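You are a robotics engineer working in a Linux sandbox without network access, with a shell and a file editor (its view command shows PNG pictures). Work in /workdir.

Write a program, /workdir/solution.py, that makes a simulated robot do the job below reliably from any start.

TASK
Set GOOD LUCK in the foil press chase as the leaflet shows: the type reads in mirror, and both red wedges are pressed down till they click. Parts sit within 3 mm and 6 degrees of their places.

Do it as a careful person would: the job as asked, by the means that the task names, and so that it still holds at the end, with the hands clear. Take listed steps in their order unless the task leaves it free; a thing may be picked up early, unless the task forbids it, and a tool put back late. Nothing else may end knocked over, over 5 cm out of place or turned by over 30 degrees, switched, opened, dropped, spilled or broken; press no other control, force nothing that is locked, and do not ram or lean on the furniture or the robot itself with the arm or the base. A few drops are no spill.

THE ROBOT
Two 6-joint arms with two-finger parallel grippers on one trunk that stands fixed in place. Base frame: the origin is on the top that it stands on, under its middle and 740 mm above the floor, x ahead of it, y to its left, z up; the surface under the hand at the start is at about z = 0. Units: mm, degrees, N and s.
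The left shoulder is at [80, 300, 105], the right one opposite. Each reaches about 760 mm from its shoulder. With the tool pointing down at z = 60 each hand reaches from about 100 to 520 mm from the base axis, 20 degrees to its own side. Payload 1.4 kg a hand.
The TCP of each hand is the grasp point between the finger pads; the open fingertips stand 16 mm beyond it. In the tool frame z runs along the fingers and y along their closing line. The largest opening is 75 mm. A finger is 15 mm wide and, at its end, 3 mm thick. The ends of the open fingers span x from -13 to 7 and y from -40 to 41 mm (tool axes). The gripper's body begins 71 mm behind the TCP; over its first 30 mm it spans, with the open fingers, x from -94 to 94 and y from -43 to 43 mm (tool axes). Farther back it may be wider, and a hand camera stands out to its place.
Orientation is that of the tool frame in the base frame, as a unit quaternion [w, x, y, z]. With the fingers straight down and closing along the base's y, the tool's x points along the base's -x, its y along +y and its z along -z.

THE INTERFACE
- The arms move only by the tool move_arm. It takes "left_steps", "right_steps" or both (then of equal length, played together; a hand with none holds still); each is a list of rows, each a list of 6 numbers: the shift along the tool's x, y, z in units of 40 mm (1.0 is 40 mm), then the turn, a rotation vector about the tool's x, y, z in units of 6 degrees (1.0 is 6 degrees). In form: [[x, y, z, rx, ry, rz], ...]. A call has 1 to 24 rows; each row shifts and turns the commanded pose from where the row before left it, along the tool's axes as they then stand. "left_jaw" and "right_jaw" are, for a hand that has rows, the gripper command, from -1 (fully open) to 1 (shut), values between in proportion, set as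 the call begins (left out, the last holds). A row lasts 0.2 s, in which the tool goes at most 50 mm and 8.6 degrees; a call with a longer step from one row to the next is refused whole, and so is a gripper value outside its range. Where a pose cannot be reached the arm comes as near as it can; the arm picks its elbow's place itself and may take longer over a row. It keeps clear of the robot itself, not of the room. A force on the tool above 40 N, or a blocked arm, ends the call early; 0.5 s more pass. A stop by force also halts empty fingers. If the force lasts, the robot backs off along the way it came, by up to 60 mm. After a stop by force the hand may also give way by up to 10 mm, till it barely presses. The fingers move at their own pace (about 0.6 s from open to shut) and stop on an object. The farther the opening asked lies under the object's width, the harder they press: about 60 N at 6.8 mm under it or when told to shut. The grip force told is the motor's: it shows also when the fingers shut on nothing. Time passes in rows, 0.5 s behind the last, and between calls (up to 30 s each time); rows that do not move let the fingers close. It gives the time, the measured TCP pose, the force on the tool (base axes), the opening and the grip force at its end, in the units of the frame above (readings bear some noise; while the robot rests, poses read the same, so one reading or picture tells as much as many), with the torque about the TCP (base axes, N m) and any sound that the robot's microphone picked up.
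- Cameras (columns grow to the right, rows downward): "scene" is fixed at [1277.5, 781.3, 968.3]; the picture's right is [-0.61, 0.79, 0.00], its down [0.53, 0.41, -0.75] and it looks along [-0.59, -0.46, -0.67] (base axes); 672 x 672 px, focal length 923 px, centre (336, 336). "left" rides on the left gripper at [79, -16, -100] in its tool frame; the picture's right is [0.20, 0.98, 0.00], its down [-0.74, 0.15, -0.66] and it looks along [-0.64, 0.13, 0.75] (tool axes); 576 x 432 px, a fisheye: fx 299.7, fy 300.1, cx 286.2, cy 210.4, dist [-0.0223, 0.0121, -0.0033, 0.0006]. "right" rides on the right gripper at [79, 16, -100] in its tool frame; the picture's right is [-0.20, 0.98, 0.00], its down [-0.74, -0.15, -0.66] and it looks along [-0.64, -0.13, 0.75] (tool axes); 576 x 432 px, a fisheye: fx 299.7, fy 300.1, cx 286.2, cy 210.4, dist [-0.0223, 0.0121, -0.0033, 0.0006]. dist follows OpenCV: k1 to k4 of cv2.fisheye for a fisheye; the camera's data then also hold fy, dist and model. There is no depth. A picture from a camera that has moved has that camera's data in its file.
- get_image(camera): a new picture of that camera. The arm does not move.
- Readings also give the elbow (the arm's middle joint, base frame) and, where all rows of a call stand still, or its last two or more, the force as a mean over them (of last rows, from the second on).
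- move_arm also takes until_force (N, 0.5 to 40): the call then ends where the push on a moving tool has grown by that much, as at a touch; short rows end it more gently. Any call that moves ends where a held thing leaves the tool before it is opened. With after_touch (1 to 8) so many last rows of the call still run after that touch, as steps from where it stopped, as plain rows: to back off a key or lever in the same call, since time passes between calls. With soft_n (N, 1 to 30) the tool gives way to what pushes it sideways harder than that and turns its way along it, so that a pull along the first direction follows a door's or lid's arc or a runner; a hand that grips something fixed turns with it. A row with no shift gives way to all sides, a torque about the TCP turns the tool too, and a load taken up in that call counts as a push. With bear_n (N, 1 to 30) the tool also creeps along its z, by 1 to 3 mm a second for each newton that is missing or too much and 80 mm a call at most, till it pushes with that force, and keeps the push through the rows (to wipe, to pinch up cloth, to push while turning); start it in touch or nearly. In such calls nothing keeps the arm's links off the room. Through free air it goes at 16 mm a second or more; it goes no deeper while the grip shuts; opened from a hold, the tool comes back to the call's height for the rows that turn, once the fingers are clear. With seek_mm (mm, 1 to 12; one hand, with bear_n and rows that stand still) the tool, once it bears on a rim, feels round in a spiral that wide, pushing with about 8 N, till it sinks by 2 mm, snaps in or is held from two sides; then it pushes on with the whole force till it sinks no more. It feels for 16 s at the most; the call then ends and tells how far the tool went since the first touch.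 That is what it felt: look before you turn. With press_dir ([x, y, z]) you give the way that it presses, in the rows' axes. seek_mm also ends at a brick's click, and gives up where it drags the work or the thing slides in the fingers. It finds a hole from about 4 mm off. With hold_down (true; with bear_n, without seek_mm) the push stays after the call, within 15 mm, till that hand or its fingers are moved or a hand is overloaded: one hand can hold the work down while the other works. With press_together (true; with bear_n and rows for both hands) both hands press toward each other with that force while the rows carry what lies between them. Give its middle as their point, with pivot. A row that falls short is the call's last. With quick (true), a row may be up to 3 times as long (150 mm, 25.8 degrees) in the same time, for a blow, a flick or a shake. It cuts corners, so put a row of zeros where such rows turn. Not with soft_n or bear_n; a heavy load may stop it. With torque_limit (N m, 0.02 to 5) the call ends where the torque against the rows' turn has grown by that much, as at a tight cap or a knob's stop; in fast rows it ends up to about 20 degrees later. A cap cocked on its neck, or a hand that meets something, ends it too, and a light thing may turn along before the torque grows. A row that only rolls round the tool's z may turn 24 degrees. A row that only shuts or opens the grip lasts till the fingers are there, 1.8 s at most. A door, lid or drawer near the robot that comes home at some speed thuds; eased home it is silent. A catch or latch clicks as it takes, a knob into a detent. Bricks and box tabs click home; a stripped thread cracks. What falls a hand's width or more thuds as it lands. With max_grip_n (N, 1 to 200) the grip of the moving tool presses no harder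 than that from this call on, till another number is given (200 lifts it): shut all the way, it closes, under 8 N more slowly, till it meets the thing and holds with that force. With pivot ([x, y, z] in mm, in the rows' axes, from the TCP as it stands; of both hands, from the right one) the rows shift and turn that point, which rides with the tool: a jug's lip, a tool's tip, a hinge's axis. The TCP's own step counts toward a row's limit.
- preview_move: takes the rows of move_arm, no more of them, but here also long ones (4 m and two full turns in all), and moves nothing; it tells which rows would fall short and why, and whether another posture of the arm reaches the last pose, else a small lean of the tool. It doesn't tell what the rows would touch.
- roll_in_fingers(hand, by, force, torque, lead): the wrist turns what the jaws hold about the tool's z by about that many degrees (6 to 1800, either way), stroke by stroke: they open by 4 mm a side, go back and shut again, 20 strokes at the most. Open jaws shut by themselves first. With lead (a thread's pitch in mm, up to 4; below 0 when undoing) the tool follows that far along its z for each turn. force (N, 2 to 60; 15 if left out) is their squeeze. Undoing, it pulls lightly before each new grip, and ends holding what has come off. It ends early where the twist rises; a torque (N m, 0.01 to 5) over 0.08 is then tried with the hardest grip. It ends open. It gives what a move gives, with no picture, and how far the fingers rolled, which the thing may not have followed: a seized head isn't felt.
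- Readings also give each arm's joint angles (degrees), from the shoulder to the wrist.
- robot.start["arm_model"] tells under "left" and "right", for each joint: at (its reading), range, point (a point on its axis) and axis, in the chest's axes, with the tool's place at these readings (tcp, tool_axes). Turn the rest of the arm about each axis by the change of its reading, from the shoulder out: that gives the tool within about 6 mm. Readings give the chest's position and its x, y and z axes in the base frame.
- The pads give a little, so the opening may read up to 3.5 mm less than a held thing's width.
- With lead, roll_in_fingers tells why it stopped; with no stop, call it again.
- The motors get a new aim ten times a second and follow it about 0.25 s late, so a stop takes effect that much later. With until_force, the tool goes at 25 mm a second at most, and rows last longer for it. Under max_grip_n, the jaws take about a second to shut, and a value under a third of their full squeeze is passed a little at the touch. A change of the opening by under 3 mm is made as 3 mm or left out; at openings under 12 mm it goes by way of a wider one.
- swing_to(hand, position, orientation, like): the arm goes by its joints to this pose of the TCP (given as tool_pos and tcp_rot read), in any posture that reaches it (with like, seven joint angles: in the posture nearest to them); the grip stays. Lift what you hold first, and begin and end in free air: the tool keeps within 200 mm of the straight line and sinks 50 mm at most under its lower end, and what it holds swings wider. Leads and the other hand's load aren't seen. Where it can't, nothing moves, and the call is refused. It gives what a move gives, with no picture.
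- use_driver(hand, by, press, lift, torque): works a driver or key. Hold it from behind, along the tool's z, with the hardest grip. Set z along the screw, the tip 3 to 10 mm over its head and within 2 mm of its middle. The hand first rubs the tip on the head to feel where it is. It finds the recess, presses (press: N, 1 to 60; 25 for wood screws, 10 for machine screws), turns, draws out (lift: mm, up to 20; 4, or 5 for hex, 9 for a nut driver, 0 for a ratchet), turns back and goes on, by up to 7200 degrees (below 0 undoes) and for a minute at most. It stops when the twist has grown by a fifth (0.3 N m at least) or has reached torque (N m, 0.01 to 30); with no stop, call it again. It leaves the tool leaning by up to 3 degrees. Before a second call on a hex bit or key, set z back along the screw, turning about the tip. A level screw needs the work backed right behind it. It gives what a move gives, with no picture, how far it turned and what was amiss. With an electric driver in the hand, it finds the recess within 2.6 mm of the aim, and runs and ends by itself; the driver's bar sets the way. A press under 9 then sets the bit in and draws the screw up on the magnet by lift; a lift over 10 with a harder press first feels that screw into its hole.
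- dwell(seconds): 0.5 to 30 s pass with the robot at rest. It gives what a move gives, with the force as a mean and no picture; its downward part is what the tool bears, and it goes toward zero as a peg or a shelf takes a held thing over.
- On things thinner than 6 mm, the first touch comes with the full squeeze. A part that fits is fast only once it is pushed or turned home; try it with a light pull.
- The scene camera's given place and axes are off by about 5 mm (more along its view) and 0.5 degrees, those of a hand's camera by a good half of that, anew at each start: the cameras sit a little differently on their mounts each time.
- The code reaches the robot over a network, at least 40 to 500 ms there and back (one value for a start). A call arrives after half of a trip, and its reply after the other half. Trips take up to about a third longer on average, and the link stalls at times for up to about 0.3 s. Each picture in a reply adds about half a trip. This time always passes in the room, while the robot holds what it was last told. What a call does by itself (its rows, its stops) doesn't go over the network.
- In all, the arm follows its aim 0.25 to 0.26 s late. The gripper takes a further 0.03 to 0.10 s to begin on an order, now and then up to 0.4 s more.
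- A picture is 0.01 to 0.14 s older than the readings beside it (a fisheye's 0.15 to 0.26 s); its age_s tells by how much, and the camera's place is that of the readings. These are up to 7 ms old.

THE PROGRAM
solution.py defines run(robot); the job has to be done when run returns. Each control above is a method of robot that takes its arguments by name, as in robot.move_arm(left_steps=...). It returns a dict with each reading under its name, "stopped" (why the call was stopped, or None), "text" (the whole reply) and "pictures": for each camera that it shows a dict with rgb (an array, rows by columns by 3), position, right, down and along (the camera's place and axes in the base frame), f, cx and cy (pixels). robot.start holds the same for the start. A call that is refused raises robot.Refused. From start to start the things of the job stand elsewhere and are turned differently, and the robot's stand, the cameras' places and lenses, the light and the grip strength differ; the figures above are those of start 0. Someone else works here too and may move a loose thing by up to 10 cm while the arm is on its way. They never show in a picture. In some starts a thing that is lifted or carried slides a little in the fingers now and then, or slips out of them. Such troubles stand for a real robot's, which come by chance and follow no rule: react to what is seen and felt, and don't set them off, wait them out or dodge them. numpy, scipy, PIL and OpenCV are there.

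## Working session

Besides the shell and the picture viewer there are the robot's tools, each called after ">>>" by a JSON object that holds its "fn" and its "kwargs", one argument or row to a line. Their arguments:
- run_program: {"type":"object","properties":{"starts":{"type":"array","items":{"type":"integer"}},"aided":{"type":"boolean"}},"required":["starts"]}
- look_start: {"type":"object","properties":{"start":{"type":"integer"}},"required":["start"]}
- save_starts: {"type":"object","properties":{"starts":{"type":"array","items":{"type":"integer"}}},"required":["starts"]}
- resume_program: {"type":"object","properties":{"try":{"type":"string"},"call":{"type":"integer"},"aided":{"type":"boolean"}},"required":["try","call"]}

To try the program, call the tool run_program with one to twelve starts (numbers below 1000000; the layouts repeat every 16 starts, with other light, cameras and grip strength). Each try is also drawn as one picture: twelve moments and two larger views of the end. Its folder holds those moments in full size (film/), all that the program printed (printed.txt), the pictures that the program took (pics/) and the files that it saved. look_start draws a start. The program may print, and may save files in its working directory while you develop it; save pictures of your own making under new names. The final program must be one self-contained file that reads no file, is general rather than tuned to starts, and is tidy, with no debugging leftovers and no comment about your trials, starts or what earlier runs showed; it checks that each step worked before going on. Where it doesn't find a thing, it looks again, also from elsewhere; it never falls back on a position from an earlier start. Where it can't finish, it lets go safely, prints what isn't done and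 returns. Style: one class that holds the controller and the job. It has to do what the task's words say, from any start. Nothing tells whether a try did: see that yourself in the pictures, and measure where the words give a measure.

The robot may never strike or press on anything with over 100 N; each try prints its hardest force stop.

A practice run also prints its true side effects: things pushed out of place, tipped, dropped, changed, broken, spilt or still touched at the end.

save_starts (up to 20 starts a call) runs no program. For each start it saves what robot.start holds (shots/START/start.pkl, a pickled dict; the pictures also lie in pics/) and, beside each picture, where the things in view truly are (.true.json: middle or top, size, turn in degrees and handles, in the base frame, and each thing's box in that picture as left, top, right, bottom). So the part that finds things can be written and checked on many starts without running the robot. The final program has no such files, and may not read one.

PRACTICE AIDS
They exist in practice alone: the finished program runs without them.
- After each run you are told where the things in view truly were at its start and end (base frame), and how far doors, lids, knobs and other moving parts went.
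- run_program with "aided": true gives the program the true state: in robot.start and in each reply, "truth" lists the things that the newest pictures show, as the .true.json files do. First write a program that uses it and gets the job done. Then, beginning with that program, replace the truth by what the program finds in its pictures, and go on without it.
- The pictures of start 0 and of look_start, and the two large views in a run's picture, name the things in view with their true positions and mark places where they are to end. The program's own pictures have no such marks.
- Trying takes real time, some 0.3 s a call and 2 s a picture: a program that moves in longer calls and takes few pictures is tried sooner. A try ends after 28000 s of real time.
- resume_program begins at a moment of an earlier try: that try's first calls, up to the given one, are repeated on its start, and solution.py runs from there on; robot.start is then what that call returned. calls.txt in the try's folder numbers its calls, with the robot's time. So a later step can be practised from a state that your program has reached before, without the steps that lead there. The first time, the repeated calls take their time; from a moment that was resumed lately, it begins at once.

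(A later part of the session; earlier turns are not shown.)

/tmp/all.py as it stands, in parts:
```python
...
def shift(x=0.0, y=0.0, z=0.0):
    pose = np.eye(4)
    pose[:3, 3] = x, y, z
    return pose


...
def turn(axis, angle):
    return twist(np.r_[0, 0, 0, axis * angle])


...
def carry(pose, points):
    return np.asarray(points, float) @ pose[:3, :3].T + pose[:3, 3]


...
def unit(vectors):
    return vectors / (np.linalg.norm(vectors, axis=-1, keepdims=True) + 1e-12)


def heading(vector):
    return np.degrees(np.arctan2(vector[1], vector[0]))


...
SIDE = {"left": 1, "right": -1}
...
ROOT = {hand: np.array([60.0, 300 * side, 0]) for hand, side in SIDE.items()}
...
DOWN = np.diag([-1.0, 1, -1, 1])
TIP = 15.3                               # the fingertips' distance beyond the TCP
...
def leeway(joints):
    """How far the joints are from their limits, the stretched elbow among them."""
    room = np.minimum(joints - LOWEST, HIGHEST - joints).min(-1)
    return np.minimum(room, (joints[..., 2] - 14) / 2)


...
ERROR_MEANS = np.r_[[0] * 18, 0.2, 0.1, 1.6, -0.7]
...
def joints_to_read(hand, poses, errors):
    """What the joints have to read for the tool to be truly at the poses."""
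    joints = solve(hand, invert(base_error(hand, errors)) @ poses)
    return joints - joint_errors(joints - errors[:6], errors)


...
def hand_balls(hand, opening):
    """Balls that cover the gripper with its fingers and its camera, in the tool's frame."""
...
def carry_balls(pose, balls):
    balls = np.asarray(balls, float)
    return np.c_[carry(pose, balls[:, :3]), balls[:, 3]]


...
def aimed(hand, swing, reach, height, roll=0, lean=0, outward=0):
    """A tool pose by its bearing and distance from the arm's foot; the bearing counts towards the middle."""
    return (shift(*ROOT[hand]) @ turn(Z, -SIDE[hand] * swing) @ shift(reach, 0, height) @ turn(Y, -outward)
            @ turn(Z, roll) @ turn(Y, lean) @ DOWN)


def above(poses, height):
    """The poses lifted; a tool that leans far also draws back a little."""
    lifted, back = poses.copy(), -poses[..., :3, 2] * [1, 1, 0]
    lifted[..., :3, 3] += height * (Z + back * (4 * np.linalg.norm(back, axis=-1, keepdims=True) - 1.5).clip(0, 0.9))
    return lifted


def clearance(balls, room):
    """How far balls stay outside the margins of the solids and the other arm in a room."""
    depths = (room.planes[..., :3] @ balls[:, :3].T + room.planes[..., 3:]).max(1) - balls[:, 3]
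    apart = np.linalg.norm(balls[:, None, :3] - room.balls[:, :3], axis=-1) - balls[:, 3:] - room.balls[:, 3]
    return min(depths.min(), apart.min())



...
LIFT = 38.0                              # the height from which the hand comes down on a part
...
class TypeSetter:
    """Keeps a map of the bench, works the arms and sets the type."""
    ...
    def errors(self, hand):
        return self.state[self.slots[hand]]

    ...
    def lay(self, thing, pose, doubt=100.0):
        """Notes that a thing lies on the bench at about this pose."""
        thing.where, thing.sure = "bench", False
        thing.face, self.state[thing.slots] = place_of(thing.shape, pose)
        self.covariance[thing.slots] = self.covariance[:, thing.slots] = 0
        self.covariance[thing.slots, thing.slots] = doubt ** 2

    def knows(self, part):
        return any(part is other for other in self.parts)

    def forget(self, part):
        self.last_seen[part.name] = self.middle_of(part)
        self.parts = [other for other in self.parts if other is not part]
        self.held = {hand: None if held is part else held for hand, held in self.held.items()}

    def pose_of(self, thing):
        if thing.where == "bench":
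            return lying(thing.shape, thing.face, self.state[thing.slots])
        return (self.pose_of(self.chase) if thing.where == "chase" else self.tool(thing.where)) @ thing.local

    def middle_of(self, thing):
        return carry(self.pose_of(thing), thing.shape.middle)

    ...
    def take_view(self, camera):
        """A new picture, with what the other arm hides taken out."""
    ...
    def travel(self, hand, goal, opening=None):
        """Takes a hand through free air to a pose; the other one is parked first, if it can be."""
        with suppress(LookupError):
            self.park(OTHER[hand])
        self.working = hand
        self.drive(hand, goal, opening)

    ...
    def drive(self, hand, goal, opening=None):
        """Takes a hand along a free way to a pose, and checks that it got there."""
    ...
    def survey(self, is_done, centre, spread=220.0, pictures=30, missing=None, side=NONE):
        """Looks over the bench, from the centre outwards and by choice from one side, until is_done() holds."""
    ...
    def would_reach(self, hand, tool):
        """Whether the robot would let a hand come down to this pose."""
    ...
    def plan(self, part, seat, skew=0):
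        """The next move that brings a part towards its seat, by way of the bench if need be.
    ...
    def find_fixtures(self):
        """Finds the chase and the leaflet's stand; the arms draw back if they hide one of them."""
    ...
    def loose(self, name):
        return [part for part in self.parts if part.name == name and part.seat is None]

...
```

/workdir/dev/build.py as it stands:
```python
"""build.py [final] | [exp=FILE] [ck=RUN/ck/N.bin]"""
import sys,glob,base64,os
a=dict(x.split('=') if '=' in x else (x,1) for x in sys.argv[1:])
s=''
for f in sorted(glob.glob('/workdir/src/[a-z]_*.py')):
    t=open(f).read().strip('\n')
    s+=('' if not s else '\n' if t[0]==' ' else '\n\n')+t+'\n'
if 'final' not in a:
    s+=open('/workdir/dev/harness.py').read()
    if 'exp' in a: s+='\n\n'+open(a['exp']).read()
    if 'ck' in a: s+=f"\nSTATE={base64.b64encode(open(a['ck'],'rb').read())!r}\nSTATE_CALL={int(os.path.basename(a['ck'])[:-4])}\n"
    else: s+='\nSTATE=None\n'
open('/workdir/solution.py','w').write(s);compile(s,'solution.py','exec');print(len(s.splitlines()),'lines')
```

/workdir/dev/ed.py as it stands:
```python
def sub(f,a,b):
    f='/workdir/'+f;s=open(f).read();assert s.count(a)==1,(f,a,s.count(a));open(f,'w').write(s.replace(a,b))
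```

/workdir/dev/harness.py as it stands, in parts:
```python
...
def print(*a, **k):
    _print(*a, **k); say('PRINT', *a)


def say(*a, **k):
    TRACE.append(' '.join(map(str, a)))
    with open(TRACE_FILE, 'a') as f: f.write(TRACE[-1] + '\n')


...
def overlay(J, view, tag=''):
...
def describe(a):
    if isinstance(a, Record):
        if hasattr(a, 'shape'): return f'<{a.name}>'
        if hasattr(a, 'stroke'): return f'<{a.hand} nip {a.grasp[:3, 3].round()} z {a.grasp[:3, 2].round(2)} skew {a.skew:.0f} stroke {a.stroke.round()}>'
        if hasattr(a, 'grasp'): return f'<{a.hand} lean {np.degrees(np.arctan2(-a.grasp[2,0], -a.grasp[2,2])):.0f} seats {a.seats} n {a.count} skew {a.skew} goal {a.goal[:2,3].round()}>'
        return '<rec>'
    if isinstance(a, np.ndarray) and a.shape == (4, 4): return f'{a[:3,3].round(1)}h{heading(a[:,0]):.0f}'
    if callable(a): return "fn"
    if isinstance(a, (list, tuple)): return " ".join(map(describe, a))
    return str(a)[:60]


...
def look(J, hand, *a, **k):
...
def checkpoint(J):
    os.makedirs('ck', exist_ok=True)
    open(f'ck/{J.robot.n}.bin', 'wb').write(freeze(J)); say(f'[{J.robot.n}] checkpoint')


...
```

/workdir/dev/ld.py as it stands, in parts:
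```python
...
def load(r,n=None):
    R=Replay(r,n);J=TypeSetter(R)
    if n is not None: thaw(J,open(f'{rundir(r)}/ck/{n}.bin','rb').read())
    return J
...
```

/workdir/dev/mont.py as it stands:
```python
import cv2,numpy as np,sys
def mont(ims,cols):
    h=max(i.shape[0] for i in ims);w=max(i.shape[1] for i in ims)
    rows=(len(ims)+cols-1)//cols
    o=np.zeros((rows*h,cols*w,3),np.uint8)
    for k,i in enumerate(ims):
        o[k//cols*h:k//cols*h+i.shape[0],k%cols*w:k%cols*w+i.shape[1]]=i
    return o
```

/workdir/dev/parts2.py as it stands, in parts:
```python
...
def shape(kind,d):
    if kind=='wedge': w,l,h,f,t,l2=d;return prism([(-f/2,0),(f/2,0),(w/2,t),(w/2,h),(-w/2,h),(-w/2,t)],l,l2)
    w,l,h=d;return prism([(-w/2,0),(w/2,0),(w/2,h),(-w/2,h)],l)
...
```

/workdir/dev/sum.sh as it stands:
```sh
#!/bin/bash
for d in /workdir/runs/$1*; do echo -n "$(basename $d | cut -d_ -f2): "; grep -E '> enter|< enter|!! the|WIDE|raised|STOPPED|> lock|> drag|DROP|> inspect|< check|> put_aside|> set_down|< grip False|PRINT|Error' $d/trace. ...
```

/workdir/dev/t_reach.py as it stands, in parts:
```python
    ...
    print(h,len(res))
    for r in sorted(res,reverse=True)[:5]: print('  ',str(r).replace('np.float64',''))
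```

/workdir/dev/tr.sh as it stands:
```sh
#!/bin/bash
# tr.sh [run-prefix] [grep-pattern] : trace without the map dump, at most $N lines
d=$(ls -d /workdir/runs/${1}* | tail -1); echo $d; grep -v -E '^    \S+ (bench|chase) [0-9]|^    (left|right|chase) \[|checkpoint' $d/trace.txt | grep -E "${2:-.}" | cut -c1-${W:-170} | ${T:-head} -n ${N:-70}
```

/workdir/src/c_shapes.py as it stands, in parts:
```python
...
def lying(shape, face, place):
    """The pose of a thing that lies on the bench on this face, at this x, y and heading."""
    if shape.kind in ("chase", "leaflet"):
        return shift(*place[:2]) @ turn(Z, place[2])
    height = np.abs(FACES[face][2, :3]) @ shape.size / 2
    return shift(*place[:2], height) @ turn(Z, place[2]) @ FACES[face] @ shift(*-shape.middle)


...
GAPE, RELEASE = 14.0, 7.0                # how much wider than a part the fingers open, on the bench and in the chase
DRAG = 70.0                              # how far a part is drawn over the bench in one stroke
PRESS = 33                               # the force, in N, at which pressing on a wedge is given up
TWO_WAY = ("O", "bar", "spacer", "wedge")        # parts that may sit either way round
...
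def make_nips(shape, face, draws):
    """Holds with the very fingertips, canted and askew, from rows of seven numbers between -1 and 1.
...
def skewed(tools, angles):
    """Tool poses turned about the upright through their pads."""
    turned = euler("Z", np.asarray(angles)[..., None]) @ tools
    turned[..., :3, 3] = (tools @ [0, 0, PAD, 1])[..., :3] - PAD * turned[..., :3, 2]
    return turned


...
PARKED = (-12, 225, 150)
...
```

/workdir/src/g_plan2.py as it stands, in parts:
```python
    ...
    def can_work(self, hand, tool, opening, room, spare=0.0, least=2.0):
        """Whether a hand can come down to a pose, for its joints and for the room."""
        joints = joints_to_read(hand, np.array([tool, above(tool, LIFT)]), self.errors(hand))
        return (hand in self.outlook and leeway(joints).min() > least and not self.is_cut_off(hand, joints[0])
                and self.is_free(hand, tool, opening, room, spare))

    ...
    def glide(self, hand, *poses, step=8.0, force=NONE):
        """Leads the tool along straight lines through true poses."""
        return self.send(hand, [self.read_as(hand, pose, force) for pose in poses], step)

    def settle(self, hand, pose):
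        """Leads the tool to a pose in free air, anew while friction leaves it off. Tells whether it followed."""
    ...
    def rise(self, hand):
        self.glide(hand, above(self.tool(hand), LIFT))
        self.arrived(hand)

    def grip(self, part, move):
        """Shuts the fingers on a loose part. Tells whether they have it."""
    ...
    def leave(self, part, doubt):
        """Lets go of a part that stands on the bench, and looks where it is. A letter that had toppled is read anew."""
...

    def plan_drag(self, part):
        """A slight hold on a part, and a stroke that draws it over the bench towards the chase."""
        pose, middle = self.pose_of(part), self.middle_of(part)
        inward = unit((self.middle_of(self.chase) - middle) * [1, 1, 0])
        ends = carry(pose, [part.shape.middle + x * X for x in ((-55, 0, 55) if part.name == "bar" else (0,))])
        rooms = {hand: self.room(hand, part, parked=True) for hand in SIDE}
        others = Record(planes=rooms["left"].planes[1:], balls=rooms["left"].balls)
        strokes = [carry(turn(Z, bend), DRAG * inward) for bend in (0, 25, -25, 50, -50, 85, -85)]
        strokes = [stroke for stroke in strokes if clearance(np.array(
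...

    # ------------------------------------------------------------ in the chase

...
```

View /workdir/dev/m0.png

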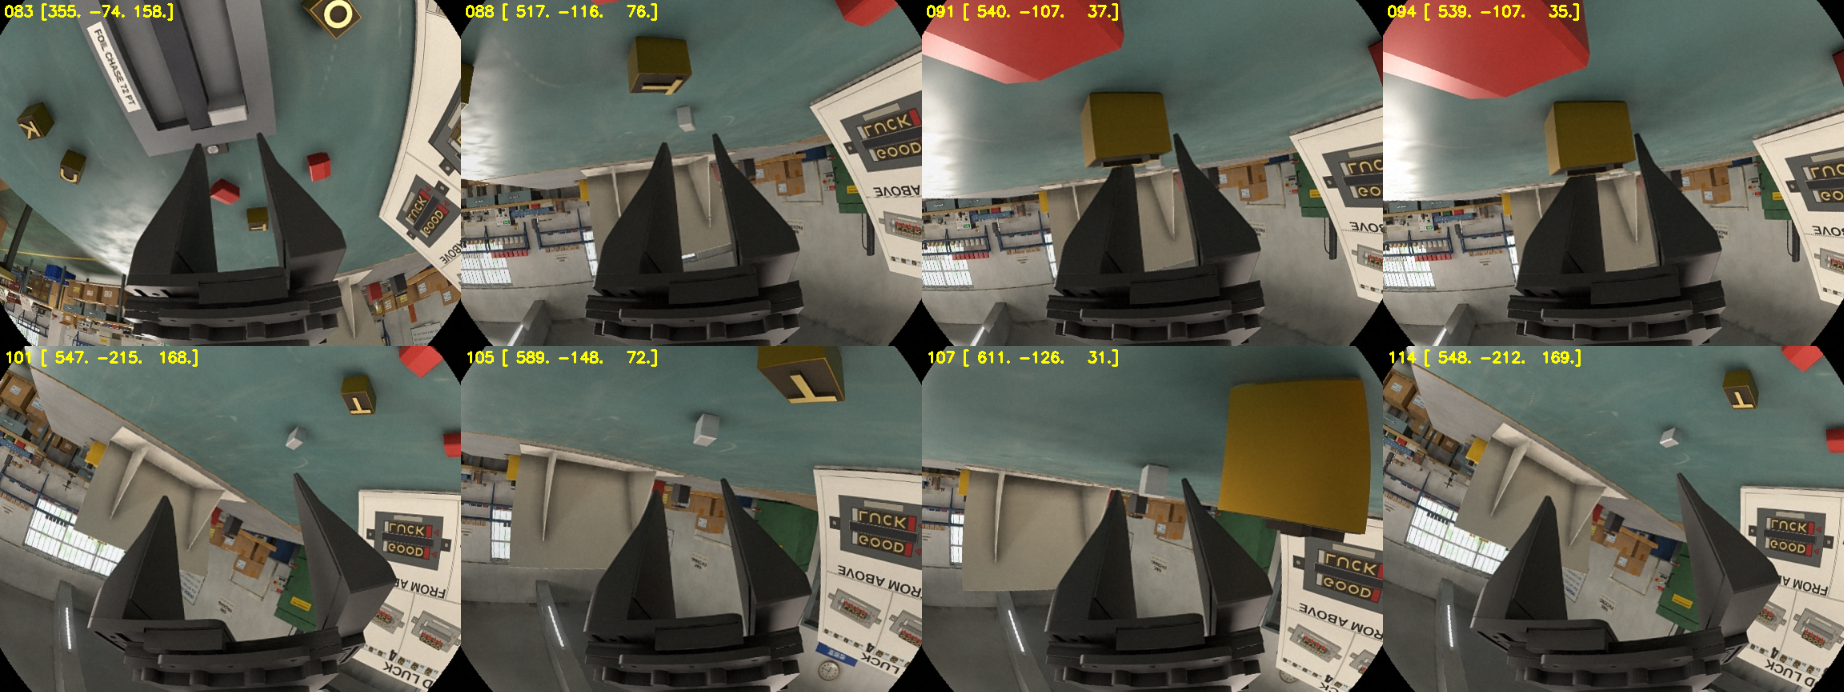

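```bash
cd /workdir && cp -r src dev/src_ctx11a && python dev/build.py && grep -n "for _n in" dev/harness.py | cut -c1-400
```

```text
2359 lines
111:for _n in ('find_fixtures', 'survey', 'plan', 'grip', 'plan_drag', 'set_down', 'insert', 'set_part', 'lock', 'check', 'verify', 'let_go', 'drag', 'put_aside', 'recover', 'inspect', 'add_part_no', 'drive_no', 'enter', 'advance_no'): traced(_n)
```

>>> {"fn": "run_program", "kwargs": {
  "starts": [171]
}}

```text
start 171: the program ran to its end; ended at 960 s after 581 calls; force stops 0; side effects: none; picture: runs/045_start171/film.png
truly, at the start (base frame, mm): line spacing bar middle [178.0, -62.0, 5.0], turned -174.0 degrees; end spacer middle [466.0, -27.0, 10.0], turned -71.0 degrees; letter g type block middle [194.0, -144.0, 12.0], turned -107.0 degrees; letter o type block middle [390.0, -17.0, 12.0], turned -51.0 degrees; letter o type block middle [337.0, -9.0, 12.0], turned -87.0 degrees; letter d type block middle [611.0, -202.0, 12.0], turned -56.0 degrees; end spacer middle [665.0, -62.0, 10.0], turned -62.0 degrees; letter l type block middle [302.0, -203.0, 12.0], turned 14.0 degrees; letter u type block middle [480.0, -264.0, 12.0], turned 45.0 degrees; letter c type block middle [165.0, 1.0, 12.0], turned -120.0 degrees; letter k type block middle [415.0, -266.0, 12.0], turned 82.0 degrees; locking wedge middle [541.0, -19.0, 7.0], turned 99.0 degrees; locking wedge middle [560.0, -119.0, 7.0], turned -54.0 degrees; leaflet middle [472.0, 169.0, 133.0], turned 8.0 degrees; letter e type block middle [240.0, -150.0, 12.0], turned 0.0 degrees; letter t type block middle [620.0, -90.0, 12.0], turned -4.0 degrees
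truly, at the end (base frame, mm): line spacing bar middle [400.0, -115.0, 11.0], turned -180.0 degrees; end spacer middle [452.0, -93.0, 16.0], turned -180.0 degrees; letter g type block middle [435.0, -93.0, 18.0], turned 0.0 degrees; letter o type block middle [413.0, -93.0, 18.0], turned -180.0 degrees; letter o type block middle [390.0, -93.0, 18.0], turned -180.0 degrees; letter d type block middle [368.0, -93.0, 18.0], turned 0.0 degrees; end spacer middle [452.0, -137.0, 16.0], turned 0.0 degrees; letter l type block middle [437.0, -137.0, 18.0], turned 0.0 degrees; letter u type block middle [415.0, -137.0, 18.0], turned 0.0 degrees; letter c type block middle [393.0, -137.0, 18.0], turned 0.0 degrees; letter k type block middle [369.0, -137.0, 18.0], turned 0.0 degrees; locking wedge middle [349.0, -137.0, 17.0], turned -180.0 degrees; locking wedge middle [349.0, -93.0, 17.0], turned 180.0 degrees; letter e type block middle [240.0, -150.0, 12.0], turned 0.0 degrees; leaflet middle [472.0, 169.0, 133.0], turned 8.0 degrees; leaflet middle [400.0, 621.0, 133.0], turned -180.0 degrees
Trouble with the C: the C slipped out of the fingers.
GOOD LUCK is set, and both wedges have clicked.
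```

```bash
cd /workdir && W=600 dev/sum.sh 045; grep -n -E "spacer|drag|nip" runs/045_start171/trace.txt | grep -v "stage\|held" | cut -c1-210 | head -40; tail -22 runs/045_start171/trace.txt | cut -c1-150; for r in 040 042 038; do grep -c "> drag" runs/$r*/trace.txt 2>/dev/null | grep -v ':0'; done
```

```text
start171:  bar+ spacer+. spacer+. G+ O+ O+. D+ L+ U+.[336 SLIP C][336 insert: the C slipped out of the fingers]PRINT Trouble with the C: the C slipped out of the fingers.i. C+ K+ check=True. wedge+!(500 nogrip).. wedge+ check=True OK

3:  [6] look right [ 389.4 -112.3   90.1]h-107 C -  NEW [('wedge', 1, 561, -117), ('U', 0, 480, -262), ('D', 0, 612, -201), ('T', 0, 623, -89), ('O', 0, 392, -14), ('C', 0, 167, 7), ('spacer', 0, 468, -26)]  2.
4:  [8] look right [ 428.2 -200.5   87.3]h-74 C - wedge U D T NEW [('K', 0, 415, -264), ('L', 0, 303, -200), ('E', 0, 241, -146), ('G', 0, 195, -139), ('spacer', 0, 667, -62)]  1.3s
5:  [10] look right [ 390.3 -116.    87.1]h-60 C L wedge T O L E G spacer NEW [('wedge', 1, 543, -20)]  1.1s
20:  [25] look right [ 402.7 -117.9   61.2]h179 C L U O spacer K L wedge O bar^   1.0s
32:  [38] look right [ 398.7 -115.3   62.1]h179 C L wedge U O spacer K L wedge O bar*   0.6s
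39:[38] 59s > set_part spacer [52.3 22.   6. ]h0
40:[38] 59s > survey fn [ 401.26 -114.59   16.  ] 300 30 spacer
41:[38] < survey <spacer> <spacer> cpu 0.0
42:[38] 59s > plan <spacer> [52.3 22.   6. ]h0 0
44:[38] 59s > plan <spacer> [52.3 22.   6. ]h0 0
46:[38] 59s > grip <spacer> <right lean 10 seats True n 1 skew 0 goal [454. -93.]>
47:  [41] look right [469.4 -30.9  70.3]h-71 C L O spacer wedge O bar*   0.5s
48:  [43] look right [467.9 -31.   23.9]h-71 C - spacer   0.1s
49:  [45] look right [469.2 -30.1  27.8]h-71 C - spacer   0.1s
51:[47] 75s > insert <spacer> [52.3 22.   6. ]h0 [453.7 -92.9   6. ]h-0
53:  [49] look right [450.5 -89.1  68.9]h-180 C L U T O spacer^ K wedge bar*   0.4s
54:[49] 79s > enter <spacer> [52.3 22.   6. ]h0 0
57:  [51] look right [448.9 -96.4  51.7]h-180 C - spacer^   0.1s
65:  [64] look right [450.1 -92.   70.3]h180 C L wedge U T O spacer* K wedge bar*   0.5s
66:[64] 104s > verify <spacer> 4
70:[64] SEATED spacer [-0.4 -0.8 -0.2 -2.6 -1.7 -2.1]
72:[64] 104s > set_part spacer [ 52.3 -22.    6. ]h0
73:[64] 104s > survey fn [ 401.41 -114.25   16.  ] 300 30 spacer
74:[64] < survey <spacer> cpu 0.0
75:[64] 104s > plan <spacer> [ 52.3 -22.    6. ]h0 0
77:[65] 104s > grip <spacer> <right lean 45 seats False n 2 skew 0 goal [ 355. -250.]>
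78:  [68] look right [637.2 -76.3  59.1]h-152 - L T spacer   0.2s
81:[72] 115s > set_down <spacer> [ 355. -250.    0.]h165
83:  [75] look right [ 346.5 -281.4   55.9]h-105 C L spacer^   0.2s
84:  [81] look right [ 343.7 -287.1   55.7]h-106 C L spacer   0.3s
85:[81] 127s > survey fn [ 402.09 -114.8    16.  ] 300 30 spacer
86:[81] < survey <spacer> cpu 0.0
87:[81] 127s > plan <spacer> [ 52.3 -22.    6. ]h0 0
89:[81] 127s > grip <spacer> <right lean 5 seats True n 1 skew 0 goal [ 454. -137.]>
90:  [84] look right [ 353.7 -254.7   67.6]h165 C - spacer* K L spacer bar*   0.5s
91:  [86] look right [ 353.3 -255.3   30.9]h165 C - spacer   0.1s
92:  [88] look right [ 353.  -254.4   28.5]h165 C - spacer   0.1s
93:  [90] look right [ 353.1 -254.2   28.6]h165 C - spacer   0.1s
95:[93] 144s > insert <spacer> [ 52.3 -22.    6. ]h0 [ 454.3 -137.1    6. ]h180
97:  [95] look right [ 455.1 -138.2   72.5]h180 C L U O spacer* K spacer^ wedge bar*   0.4s
[580] < check True cpu 3.1
[580] 955s > let_go
[580] 955s > recover
PRINT GOOD LUCK is set, and both wedges have clicked.
    wedge chase 0 [350.2 -89.8  16.2] -1.1
    U chase 0 [ 416.4 -134.8   17. ] -0.4
    D chase 0 [369.1 -90.   17. ] -0.3
    T bench 0 [622.  -88.5  10.9] -5.0
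    O chase 0 [414.2 -90.5  17. ] -0.2
    spacer chase 0 [453.8 -90.1  15.5] -0.2
    K chase 0 [ 370.6 -134.    16.9] -0.3
    L chase 0 [ 437.3 -134.4   16.6] -1.3
    E bench 0 [ 241.3 -146.1   10.9] -0.3
    G chase 0 [436.9 -90.3  17. ] -0.0
    spacer chase 0 [ 453.6 -135.2   15.6] 179.4
    wedge chase 0 [ 349.7 -133.9   16.2] -0.8
    O chase 0 [391.4 -90.4  17. ] 179.7
    bar chase 0 [ 401.8 -112.3   10.9] -0.2
    C chase 0 [ 393.8 -134.5   17. ] -0.8
    chase [ 401.36 -112.15   -0.32] leaflet [488.82  76.52   7.98]
    left [ 0.   -0.01 -0.01 -0.   -0.    0.    0.   -0.   -0.   -0.   -0.    0.    0.21 -0.01  0.69 -0.   -0.01 -0.    0.2   0.1   1.6  -0.7 ]
    right [-0.45  0.94  0.02  1.6  -0.9   1.2   0.03 -0.01 -0.05  0.03  0.09 -0.05 10.52  2.51 -1.92  0.02 -1.46 -0.05  0.35  0.46  0.69 -0.25]
runs/040_start112/trace.txt:4
runs/040_start118/trace.txt:1
runs/040_start125/trace.txt:2
runs/042_start141/trace.txt:2
runs/042_start144/trace.txt:2
runs/042_start157/trace.txt:2
runs/038_start109/trace.txt:36
```

```bash
cd /workdir && cat > dev/t_rake.py <<'E'
hand='right';balls=hand_balls(hand,0);err=ERROR_MEANS
for top in (10,12,14,19,23):
    best=[]
    for out,roll,yaw in product(range(40,81,5),range(-115,116,5),(-20,-10,0,10,20)):
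        R=turn(Z,yaw)@turn(Y,-out)@turn(Z,roll)@DOWN
        b=carry_balls(R,balls);tips=b[25:][np.abs(balls[25:,2]-TIP)<.01];low=tips[tips[:,2].argmin(),:3]
        tool=shift(*-low)@R
        spare=(b[:,2]-b[:,3]).min()-low[2]+top
        if spare<1.5: continue
        rs=np.arange(660,820,2.);tools=np.array([shift(*ROOT[hand])@shift(r,0,top)@tool for r in rs])
        ok=np.minimum(leeway(joints_to_read(hand,tools,err)),leeway(joints_to_read(hand,above(tools,LIFT),err)))>1.6
        if ok.any(): best.append((rs[ok].max(),out,roll,yaw,round(spare,1)))
    best.sort(reverse=True)
    print(top,[tuple(map(float,b)) for b in best[:3]])
    for o in range(45,81,5):
        c=[b for b in best if b[1]==o and b[3]==0]
        if c: print('    ',o,tuple(map(float,c[0])),[ (float(b[0]),b[2],float(b[4])) for b in c if abs(b[2])==90])
E
N=80 dev/py dev/t_rake.py
```

```text
10 [(772.0, 70.0, -65.0, -10.0, 2.3), (772.0, 70.0, -65.0, -20.0, 2.3), (772.0, 65.0, 90.0, 20.0, 4.1)]
     45 (718.0, 45.0, 115.0, 0.0, 10.0) [(704.0, 90, 10.0), (704.0, -90, 10.0)]
     50 (734.0, 50.0, 115.0, 0.0, 2.6) [(722.0, 90, 10.0), (722.0, -90, 10.0)]
     55 (744.0, 55.0, 105.0, 0.0, 3.0) [(738.0, 90, 10.0), (738.0, -90, 10.0)]
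     60 (754.0, 60.0, 95.0, 0.0, 5.8) [(752.0, 90, 10.0), (752.0, -90, 10.0)]
     65 (764.0, 65.0, 90.0, 0.0, 4.1) [(764.0, 90, 4.1), (764.0, -90, 4.1)]
     70 (766.0, 70.0, -65.0, 0.0, 2.3) []
12 [(774.0, 70.0, -70.0, -10.0, 2.7), (774.0, 70.0, -70.0, -20.0, 2.7), (772.0, 70.0, -65.0, -10.0, 4.3)]
     45 (718.0, 45.0, 115.0, 0.0, 12.0) [(704.0, 90, 12.0), (704.0, -90, 12.0)]
     50 (734.0, 50.0, 115.0, 0.0, 4.6) [(722.0, 90, 12.0), (722.0, -90, 12.0)]
     55 (744.0, 55.0, 105.0, 0.0, 5.0) [(738.0, 90, 12.0), (738.0, -90, 12.0)]
     60 (756.0, 60.0, 100.0, 0.0, 1.9) [(752.0, 90, 12.0), (752.0, -90, 12.0)]
     65 (762.0, 65.0, 90.0, 0.0, 6.1) [(762.0, 90, 6.1), (762.0, -90, 6.1)]
     70 (766.0, 70.0, -65.0, 0.0, 4.3) []
14 [(778.0, 70.0, 80.0, 20.0, 2.1), (778.0, 70.0, -80.0, -20.0, 2.1), (776.0, 70.0, 80.0, 10.0, 2.1)]
     45 (718.0, 45.0, 115.0, 0.0, 14.0) [(704.0, 90, 14.0), (704.0, -90, 14.0)]
     50 (734.0, 50.0, 115.0, 0.0, 6.6) [(722.0, 90, 14.0), (722.0, -90, 14.0)]
     55 (746.0, 55.0, 110.0, 0.0, 2.0) [(738.0, 90, 14.0), (738.0, -90, 14.0)]
     60 (756.0, 60.0, 100.0, 0.0, 3.9) [(752.0, 90, 14.0), (752.0, -90, 14.0)]
     65 (766.0, 65.0, 95.0, 0.0, 1.7) [(762.0, 90, 8.1), (762.0, -90, 8.1)]
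     70 (770.0, 70.0, 80.0, 0.0, 2.1) []
19 [(782.0, 75.0, -70.0, -10.0, 1.9), (782.0, 75.0, -70.0, -20.0, 1.9), (780.0, 75.0, -60.0, -10.0, 5.3)]
     45 (716.0, 45.0, 115.0, 0.0, 19.0) [(702.0, 90, 19.0), (702.0, -90, 19.0)]
     50 (734.0, 50.0, 115.0, 0.0, 11.6) [(720.0, 90, 19.0), (720.0, -90, 19.0)]
     55 (748.0, 55.0, 115.0, 0.0, 2.3) [(736.0, 90, 19.0), (736.0, -90, 19.0)]
     60 (758.0, 60.0, 105.0, 0.0, 3.3) [(750.0, 90, 19.0), (750.0, -90, 19.0)]
     65 (766.0, 65.0, 95.0, 0.0, 6.7) [(762.0, 90, 13.1), (762.0, -90, 13.1)]
     70 (772.0, 70.0, 90.0, 0.0, 5.2) [(772.0, 90, 5.2), (772.0, -90, 5.2)]
     75 (774.0, 75.0, -60.0, 0.0, 5.3) []
23 [(786.0, 75.0, 85.0, 20.0, 2.1), (786.0, 75.0, 85.0, 10.0, 2.1), (786.0, 75.0, -85.0, -10.0, 2.1)]
     45 (716.0, 45.0, 115.0, 0.0, 23.0) [(702.0, 90, 23.0), (702.0, -90, 23.0)]
     50 (732.0, 50.0, 115.0, 0.0, 15.6) [(720.0, 90, 23.0), (720.0, -90, 23.0)]
     55 (748.0, 55.0, 115.0, 0.0, 6.3) [(736.0, 90, 23.0), (736.0, -90, 23.0)]
     60 (758.0, 60.0, 110.0, 0.0, 2.0) [(750.0, 90, 23.0), (750.0, -90, 23.0)]
     65 (766.0, 65.0, 100.0, 0.0, 4.5) [(762.0, 90, 17.1), (762.0, -90, 17.1)]
     70 (774.0, 70.0, 95.0, 0.0, 2.5) [(772.0, 90, 9.2), (772.0, -90, 9.2)]
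     75 (778.0, 75.0, 85.0, 0.0, 2.1) []
```

```bash
cd /workdir && python - <<'E'
exec(open('dev/ed.py').read())
s=open('src/g_plan2.py').read()
a=s.index('    def plan_drag(self, part):');b=s.index('    # ------------------------------------------------------------ in the chase')
new='''    def drawing_points(self, part):
        """A part's middle; the bar has one at each end, too."""
        alongs = (0, -55, 55) if part.name == "bar" else (0,)
        return carry(self.pose_of(part), [part.shape.middle + along * X for along in alongs])

    def find_stroke(self, part, hand, tool, opening, room):
        """A free way along which a hand that is at a part can draw it towards the chase, or None."""
        if not self.can_work(hand, tool, opening, room, 0, 1.5):
            return None
        inward = unit((self.middle_of(self.chase) - self.middle_of(part)) * [1, 1, 0])
        for bend in (0, 25, -25, 50, -50, 85, -85):
            stroke = carry(turn(Z, bend), DRAG * inward)
            swept = [np.r_[(point + share * stroke)[:2], 5, 17]
                     for point in self.drawing_points(part) for share in (0.3, 0.65, 1)]
            if (clearance(np.array(swept), Record(planes=room.planes[1:], balls=room.balls)) > 0
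                    and all(self.can_work(hand, shift(*share * stroke) @ tool, opening, room) for share in (0.5, 1))):
                return stroke if self.would_reach(hand, tool) else None
        return None

    def plan_nip(self, part, hand):
        """A slight hold on a part and the stroke that goes with it, or None."""
        pose, room = self.pose_of(part), self.room(hand, part, parked=True)
        draws = self.random.uniform(-1, 1, (12000, 7))
        for spread in (0.2, 0.1, 0.05, 0.03, 0.02, 0.02):
            nips = make_nips(part.shape, part.face, draws)
            tools = skewed(pose @ nips.poses, nips.skews)
            spare = leeway(joints_to_read(hand, np.array([tools, above(tools, LIFT)]), self.errors(hand))).min(0)
            faults = nips.faults + (1.6 - spare).clip(0)
            if sum(faults == 0) > 1000:
                break
            best = draws[np.argsort(faults, kind="stable")[:300]]
            draws = self.random.normal(np.tile(best, (40, 1)), spread).clip(-1, 1)
        costs = nips.costs + (10 - spare).clip(0) / 4
        for index in sorted(np.nonzero(faults == 0)[0][:1500], key=costs.__getitem__):
            width, skew = nips.widths[index], nips.skews[index]
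            stroke = self.find_stroke(part, hand, tools[index], width + GAPE + abs(skew) / 2, room)
            if stroke is not None:
                return Record(hand=hand, grasp=nips.poses[index], width=width, skew=skew, stroke=stroke)
        return None

    def plan_rake(self, part, hand):
        """A pose that lays the shut fingertips on a part's far side and the stroke that goes with it, or None."""
        room, top = self.room(hand, part, parked=True), 2 * self.middle_of(part)[2]
        for beyond, point, outward, roll, yaw in product((9, 4, 0), self.drawing_points(part), range(40, 71, 5),
                                                         (90, -90, 105, -105, 70, -70), (0, 20, -20)):
            tool = (shift(*point[:2], top) @ turn(Z, heading(point - ROOT[hand])) @ shift(beyond) @ turn(Z, yaw)
                    @ turn(Y, -outward) @ turn(Z, roll) @ DOWN @ shift(y=-3 * np.sign(roll), z=-TIP))
            stroke = self.find_stroke(part, hand, shift(6 * 0) @ tool, 0, room)
            if stroke is not None:
                return Record(hand=hand, tool=tool, stroke=stroke)
        return None

    def rake(self, part, move):
        """Draws a part along under the shut fingertips. It may topple, so it is then sought afresh."""
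        hand, planned = move.hand, self.middle_of(part)
        self.travel(hand, above(move.tool, LIFT), 0)
        self.look(hand, True, part)
        moved = self.middle_of(part) - planned
        if self.knows(part) and np.linalg.norm(moved) < 10:
            tool = shift(*moved) @ move.tool
            self.settle(hand, shift(z=8) @ tool)
            self.glide(hand, tool, step=4, force=-RAKE * Z)
            self.glide(hand, shift(*move.stroke) @ tool, force=-RAKE * Z)
            self.lay(part, shift(*move.stroke) @ self.pose_of(part))
            self.forget(part)
            self.rise(hand)

    def drag(self, part):
        """Draws a part that no hand can take up to where one can: nipped if that can be done, else raked."""
        hands = sorted(SIDE, key=lambda hand: np.linalg.norm(self.middle_of(part) - ROOT[hand]))
        moves = (plan(part, hand) for plan in (self.plan_nip, self.plan_rake) for hand in hands)
        move = next(filter(None, moves), None)
        if not move:
            self.dead_ends = {hand: [] for hand in SIDE}
            raise RuntimeError("it is out of reach")
        if hasattr(move, "tool"):
            self.rake(part, move)
        elif self.grip(part, move):
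            self.glide(move.hand, shift(*move.stroke + Z) @ self.tool(move.hand))
            self.leave(part, 5)

'''
open('src/g_plan2.py','w').write(s[:a]+new+s[b:])
sub('src/c_shapes.py','PRESS = 33 ','RAKE = 3                                 # the force, in N, with which the fingertips bear on a part that they rake in\nPRESS = 33 ')
sub('dev/harness.py',"'plan_drag', ","'plan_nip', 'plan_rake', 'rake', ")
sub('dev/harness.py',"        if hasattr(a, 'stroke'): return","        if hasattr(a, 'tool'): return f'<{a.hand} rake {a.tool[:3, 3].round()} z {a.tool[:3, 2].round(2)} y {a.tool[:3, 1].round(2)} stroke {a.stroke.round()}>'\n        if hasattr(a, 'stroke'): return")
E
cat > dev/t_rake2.py <<'E'
J=load('045_start171',64);J.would_reach=lambda *a:True
part=J.loose('spacer')[0]
for xy in ((738,-32),(750,-20),(765,-20),(775,-20),(790,-20)):
    J.lay(part,lying(part.shape,0,np.r_[xy,-75]),1)
    print('R',np.hypot(xy[0]-60,xy[1]+300))
    m=J.plan_rake(part,'right')
    if m:
        b=carry_balls(m.tool,hand_balls('right',0)[25:]);print(b[b[:,2].argsort()[:3]], joints_to_read('right',m.tool,J.errors('right')))
    J.plan_nip(part,'right')
E
dev/py dev/t_rake2.py
```

```text
R 729.0459519124978
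[64] 104s > plan_rake <spacer> right
[64] < plan_rake <right rake [736. -33.  30.] z [ 0.76  0.3  -0.57] y [-0.53 -0.21 -0.82] stroke [-68. -17.   0.]> cpu 0.0
[[746.13 -27.93  19.08   0.  ]
 [743.67 -21.7   19.08   0.  ]
 [748.63 -34.25  19.08   0.  ]] [ 26.74  73.55  32.15  16.47  94.23 -87.97]
[64] 104s > plan_nip <spacer> right
R 744.6475676452586
[64] 104s > plan_rake <spacer> right
[64] < plan_rake <right rake [747. -21.  29.] z [ 0.8   0.33 -0.5 ] y [-0.46 -0.19 -0.87] stroke [-69.  12.   0.]> cpu 0.0
[[758.09 -15.86  19.09   0.  ]
 [755.57  -9.65  19.09   0.  ]
 [760.64 -22.16  19.09   0.  ]] [ 27.23  76.59  30.24  10.26  94.46 -88.28]
[64] 104s > plan_nip <spacer> right
R 758.5677293426079
[64] 104s > plan_rake <spacer> right
[64] < plan_rake <right rake [762. -18.  29.] z [ 0.87  0.03 -0.5 ] y [ 0.49 -0.24  0.84] stroke [ 12. -69.   0.]> cpu 0.0
[[ 697.89 -105.75   14.46    0.  ]
 [ 704.51  -92.03   14.6     0.  ]
 [ 772.65  -23.97   17.4     0.  ]] [ 23.96  79.32  26.57  13.17 109.36 115.66]
[64] 104s > plan_nip <spacer> right
R 767.8704317786953
[64] 104s > plan_rake <spacer> right
[64] < plan_rake <right rake [774. -25.  28.] z [ 0.68  0.6  -0.42] y [-0.32 -0.28 -0.91] stroke [-69.  13.   0.]> cpu 0.1
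[[787.38 -21.19  19.09   0.  ]
 [782.88 -16.09  19.09   0.  ]
 [778.45 -11.06  19.09   0.  ]] [ 20.89  84.97  17.47  10.94  71.36 -99.86]
[64] 104s > plan_nip <spacer> right
R 781.8567643756752
[64] 104s > plan_rake <spacer> right
[64] < plan_rake <right rake [784. -27.  27.] z [ 0.71  0.62 -0.34] y [-0.26 -0.22 -0.94] stroke [-56.  42.   0.]> cpu 0.1
[[793.24 -17.94  19.09   0.  ]
 [788.84 -12.88  19.09   0.  ]
 [797.7  -23.07  19.09   0.  ]] [ 20.3   86.35  19.38   2.39  70.49 -98.17]
[64] 104s > plan_nip <spacer> right
```

```bash
cd /workdir && python - <<'E'
exec(open('dev/ed.py').read())
sub('src/g_plan2.py','''range(40, 71, 5),
                                                         (90, -90, 105, -105, 70, -70), (0, 20, -20)):''','''LEANS,
                                                         (90, -90), (0, 20, -20)):''')
sub('src/g_plan2.py','shift(6 * 0) @ tool','tool')
sub('src/c_shapes.py','PRESS = 33 ','LEANS = range(40, 71, 5)\nPRESS = 33 ')
E
cat > dev/x14.py <<'E'
def truth_near(J, p):
    t = [x for x in J.robot.truth or [] if 'middle' in x and np.linalg.norm(np.array(x['middle'][:2]) - p[:2]) < 90]
    return [(x.get('name', '')[:14], np.round(x['middle']).tolist(), round(x.get('turn', 0))) for x in t]


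_glide = TypeSetter.glide
def glide(J, hand, *poses, **k):
    r = _glide(J, hand, *poses, **k)
    say('     glide to', carry(poses[-1], TIP * Z).round(1), 'got', carry(J.tool(hand), TIP * Z).round(1), 'F', J.reply[hand + '_wrist_force'], r)
    if getattr(J, 'snap', 0): overlay(J, J.take_view(hand))
    return r
TypeSetter.glide = glide


def experiment(J):
    global LEANS
    J.working = 'right'
    J.drive('right', aimed('right', *PARKED)) if False else None
    J.find_fixtures()
    J.survey(lambda: False, np.array([650, -100, 12.]), 150, 4)
    checkpoint(J)
    say(J.robot.truth and J.robot.truth[0])
    for name, leans in (('spacer', range(40, 71, 5)), ('D', (60, 65)), ('wedge', (55, 60)), ('T', (65, 70)), ('U', (50, 55))):
        LEANS = leans
        parts = sorted(J.loose(name), key=lambda p: -J.middle_of(p)[0])
        if not parts: say('none', name); continue
        part = parts[0]; p = J.middle_of(part)
        move = J.plan_rake(part, 'right')
        if not move: continue
        say('BEFORE', name, p.round(), truth_near(J, p))
        J.snap = 1
        try: J.rake(part, move)
        except J.mishaps as e: say('trouble', e)
        J.snap = 0
        try: J.survey(lambda: any(np.linalg.norm(J.middle_of(q) - p) < 100 for q in J.loose(name)), J.last_seen.get(name, p), 70, 4, name)
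        except J.mishaps as e: say('trouble', e)
        say('AFTER', name, [(J.middle_of(q).round(), q.face) for q in J.loose(name)], truth_near(J, p + move.stroke / 2))
E
python dev/build.py exp=dev/x14.py; cat shots/0/*scene.true.json 2>/dev/null | head -c 600; ls shots/0 shots/0/pics
```

```text
2442 lines
shots/0:
pics
start.pkl

shots/0/pics:
000_left.json
000_left.png
000_left.true.json
000_right.json
000_right.png
000_right.true.json
000_scene.json
000_scene.png
000_scene.true.json
```

>>> {"fn": "resume_program", "kwargs": {
  "try": "043_start171",
  "call": 92,
  "aided": true
}}

```text
start 171: the program ran to its end; ended at 237 s after 69 calls; force stops 0; side effects: none; picture: runs/046_start171/film.png
truly, at the start (base frame, mm): line spacing bar middle [178.0, -62.0, 5.0], turned -174.0 degrees; end spacer middle [466.0, -27.0, 10.0], turned -71.0 degrees; letter g type block middle [194.0, -144.0, 12.0], turned -107.0 degrees; letter o type block middle [390.0, -17.0, 12.0], turned -51.0 degrees; letter o type block middle [337.0, -9.0, 12.0], turned -87.0 degrees; letter d type block middle [611.0, -202.0, 12.0], turned -56.0 degrees; end spacer middle [665.0, -62.0, 10.0], turned -62.0 degrees; letter l type block middle [302.0, -203.0, 12.0], turned 14.0 degrees; letter u type block middle [480.0, -264.0, 12.0], turned 45.0 degrees; letter c type block middle [165.0, 1.0, 12.0], turned -120.0 degrees; letter k type block middle [415.0, -266.0, 12.0], turned 82.0 degrees; locking wedge middle [541.0, -19.0, 7.0], turned 99.0 degrees; locking wedge middle [560.0, -119.0, 7.0], turned -54.0 degrees; leaflet middle [472.0, 169.0, 133.0], turned 8.0 degrees; letter e type block middle [240.0, -150.0, 12.0], turned 0.0 degrees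; letter t type block middle [620.0, -90.0, 12.0], turned -4.0 degrees
truly, at the end (base frame, mm): line spacing bar middle [400.0, -115.0, 11.0], turned 180.0 degrees; end spacer middle [445.0, -94.0, 16.0], turned 180.0 degrees; letter o type block middle [390.0, -17.0, 12.0], turned -51.0 degrees; letter o type block middle [337.0, -9.0, 12.0], turned -87.0 degrees; letter d type block middle [600.0, -198.0, 12.0], turned -52.0 degrees; end spacer middle [737.0, -33.0, 10.0], turned -75.0 degrees; letter l type block middle [302.0, -203.0, 12.0], turned 14.0 degrees; letter u type block middle [480.0, -264.0, 12.0], turned 45.0 degrees; letter c type block middle [165.0, 1.0, 12.0], turned -120.0 degrees; letter k type block middle [415.0, -266.0, 12.0], turned 82.0 degrees; locking wedge middle [541.0, -19.0, 7.0], turned 99.0 degrees; locking wedge middle [557.0, -122.0, 7.0], turned -53.0 degrees; letter t type block middle [618.0, -93.0, 12.0], turned -1.0 degrees; leaflet middle [472.0, 169.0, 133.0], turned 8.0 degrees; letter e type block middle [240.0, -150.0, 12.0], turned 0.0 degrees; leaflet middle [400.0, 621.0, 133.0], turned -180.0 degrees
```

```bash
cd /workdir && N=90 W=230 dev/tr.sh 046 'BEFORE|AFTER|glide|rake|trouble|none|Error|look' | sed 's/np.float64//g'
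```

```text
/workdir/runs/046_start171
  [5] look right [ 580.2 -160.6  130.2]h-116 - -  NEW [('wedge', 1, 566, -117), ('wedge', 1, 544, -19), ('D', 0, 620, -199), ('T', 0, 627, -86)]  1.1s
  [7] look right [ 498.5 -179.9  132.4]h-123 C L wedge wedge D T NEW [('O', 0, 390, -12), ('O', 0, 337, -4)]  1.1s
  [9] look right [528.7 -31.9 142.6]h-101 - L wedge T NEW [('spacer', 0, 737, -31)]  0.5s
  [11] look right [ 649.9 -143.5  144.3]h-110 - - T spacer   0.2s
[11] 162s > plan_rake <spacer> right
[11] < plan_rake <right rake [735. -31.  30.] z [ 0.76  0.3  -0.57] y [-0.53 -0.21 -0.82] stroke [-68. -16.   0.]> cpu 0.0
BEFORE spacer [737. -31.  10.] []
[11] 162s > rake <spacer> <right rake [735. -31.  30.] z [ 0.76  0.3  -0.57] y [-0.53 -0.21 -0.82] stroke [-68. -16.   0.]>
  [14] look right [708.8 -43.2  67.7]h-68 - - T spacer   0.2s
     glide to [746.7 -26.4  29.5] got [746.3 -26.6  30.6] F [-3.9, -2.5, 1.2] None
     glide to [746.7 -26.4  29.5] got [747.8 -25.6  31.5] F [3.0, 1.5, -0.2] None
     glide to [746.7 -26.4  29.5] got [746.8 -26.5  25. ] F [2.5, 1.2, -0.1] None
     glide to [746.7 -26.4  21.5] got [745.7 -26.5  20.3] F [-3.3, -2.9, 1.8] None
     glide to [678.6 -42.6  21.5] got [674.6 -46.4   2.6] F [8.5, 4.6, -0.5] None
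     glide to [649.5 -57.2  40. ] got [651.5 -56.9  36.7] F [1.1, 0.6, 0.0] None
  [29] look right [ 649.1 -140.5  145.2]h-110 - - T NEW [('spacer', 0, 741, -26)]  0.4s
AFTER spacer [(array([741., -26.,  10.]), 0)] []
[29] 186s > plan_rake <D> right
[29] < plan_rake <right rake [ 607. -199.   32.] z [ 0.85  0.16 -0.5 ] y [-0.49 -0.09 -0.87] stroke [-65.  27.   0.]> cpu 0.0
BEFORE D [ 609. -199.   11.] []
[29] 186s > rake <D> <right rake [ 607. -199.   32.] z [ 0.85  0.16 -0.5 ] y [-0.49 -0.09 -0.87] stroke [-65.  27.   0.]>
  [33] look right [ 574.6 -205.    63.9]h-80 - - D   0.1s
     glide to [ 619.7 -196.9   32.4] got [ 617.2 -196.4   34.5] F [-2.1, 0.1, 0.6] None
     glide to [ 619.7 -196.9   32.4] got [ 618.6 -196.8   34. ] F [-1.3, -0.1, -1.1] None
     glide to [ 619.7 -196.9   32.4] got [ 619.4 -196.9   32.5] F [-0.8, 0.4, -0.3] None
     glide to [ 619.7 -196.9   24.4] got [ 619.3 -196.6   23.4] F [-1.8, -0.2, 2.7] None
     glide to [ 555.1 -170.1   24.4] got [ 546.4 -175.6    0.8] F [1.8, 0.6, -1.0] None
     glide to [ 519.  -181.4   38.3] got [ 520.6 -183.4   36.6] F [1.5, -0.1, 0.4] None
  [49] look right [ 504.1 -182.1   90.4]h-120 C L wedge wedge T O O NEW [('D', 0, 599, -194)]  0.6s
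AFTER D [(array([ 599., -194.,   11.]), 0)] []
[49] 211s > plan_rake <wedge> right
[49] < plan_rake <right rake [ 557. -116.   25.] z [ 0.77  0.28 -0.57] y [-0.54 -0.2  -0.82] stroke [-47. -52.   0.]> cpu 0.0
BEFORE wedge [ 558. -116.    7.] []
[49] 211s > rake <wedge> <right rake [ 557. -116.   25.] z [ 0.77  0.28 -0.57] y [-0.54 -0.2  -0.82] stroke [-47. -52.   0.]>
  [53] look right [ 531.5 -129.4   61.1]h-70 C - wedge   0.2s
     glide to [ 568.4 -112.    24.4] got [ 567.7 -113.1   25.6] F [-1.0, -0.7, -0.3] None
     glide to [ 568.4 -112.    24.4] got [ 568.2 -112.6   26.3] F [-0.9, -0.4, 0.2] None
     glide to [ 568.4 -112.    24.4] got [ 568.5 -112.    26. ] F [-1.9, -1.3, 0.6] None
     glide to [ 568.4 -112.    16.4] got [ 566.4 -112.    14.2] F [-1.5, -1.0, 2.9] None
     glide to [ 521.8 -164.2   16.4] got [ 517.4 -161.8    3.3] F [1.4, 0.2, 1.3] None
     glide to [ 492.3 -171.8   41.1] got [ 493.8 -171.5   39.1] F [1.4, 0.2, -1.0] None
  [69] look right [ 503.7 -180.4   88.5]h-120 C L wedge T O O D NEW [('wedge', 1, 556, -118)]  0.7s
AFTER wedge [(array([540., -15.,   7.]), 1), (array([ 556., -118.,    7.]), 1)] []
[69] 237s > plan_rake <T> right
none U
```

```bash
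cd /workdir && ls runs/046_start171/dbg | tr '\n' ' '; cat dev/v.py; python dev/v.py 046 14 20 22 24 33 41 43 59 61
```

```text
0005.jpg 0007.jpg 0009.jpg 0011.jpg 0014.jpg 0016.jpg 0018.jpg 0020.jpg 0022.jpg 0024.jpg 0026.jpg 0029.jpg 0033.jpg 0035.jpg 0037.jpg 0039.jpg 0041.jpg 0043.jpg 0045.jpg 0049.jpg 0053.jpg 0055.jpg 0057.jpg 0059.jpg 0061.jpg 0063.jpg 0065.jpg 0069.jpg import sys,glob,cv2
sys.path.insert(0,'/workdir/dev')
from mont import mont
d=sorted(glob.glob(f'/workdir/runs/{sys.argv[1]}*'))[-1];ims=[]
for a in sys.argv[2:]:
    n,*c=a.split(':');im=cv2.imread(f'{d}/dbg/{int(n):04d}.jpg')
    if c:
        x,y,r=map(int,c[0].split(',')) if c[0] else (576,380,260)
        im=cv2.resize(im[max(0,y-r):y+r,max(0,x-r):x+r],(640,640),interpolation=cv2.INTER_CUBIC);cv2.putText(im,n,(3,22),0,.8,(0,255,255),2)
    elif len(sys.argv)>3: im=cv2.resize(im,None,fx=.6,fy=.6,interpolation=cv2.INTER_AREA)
    ims.append(im)
cv2.imwrite('/workdir/dev/m0.png',mont(ims,min(len(ims),2 if len(ims)<5 else 3)))
```

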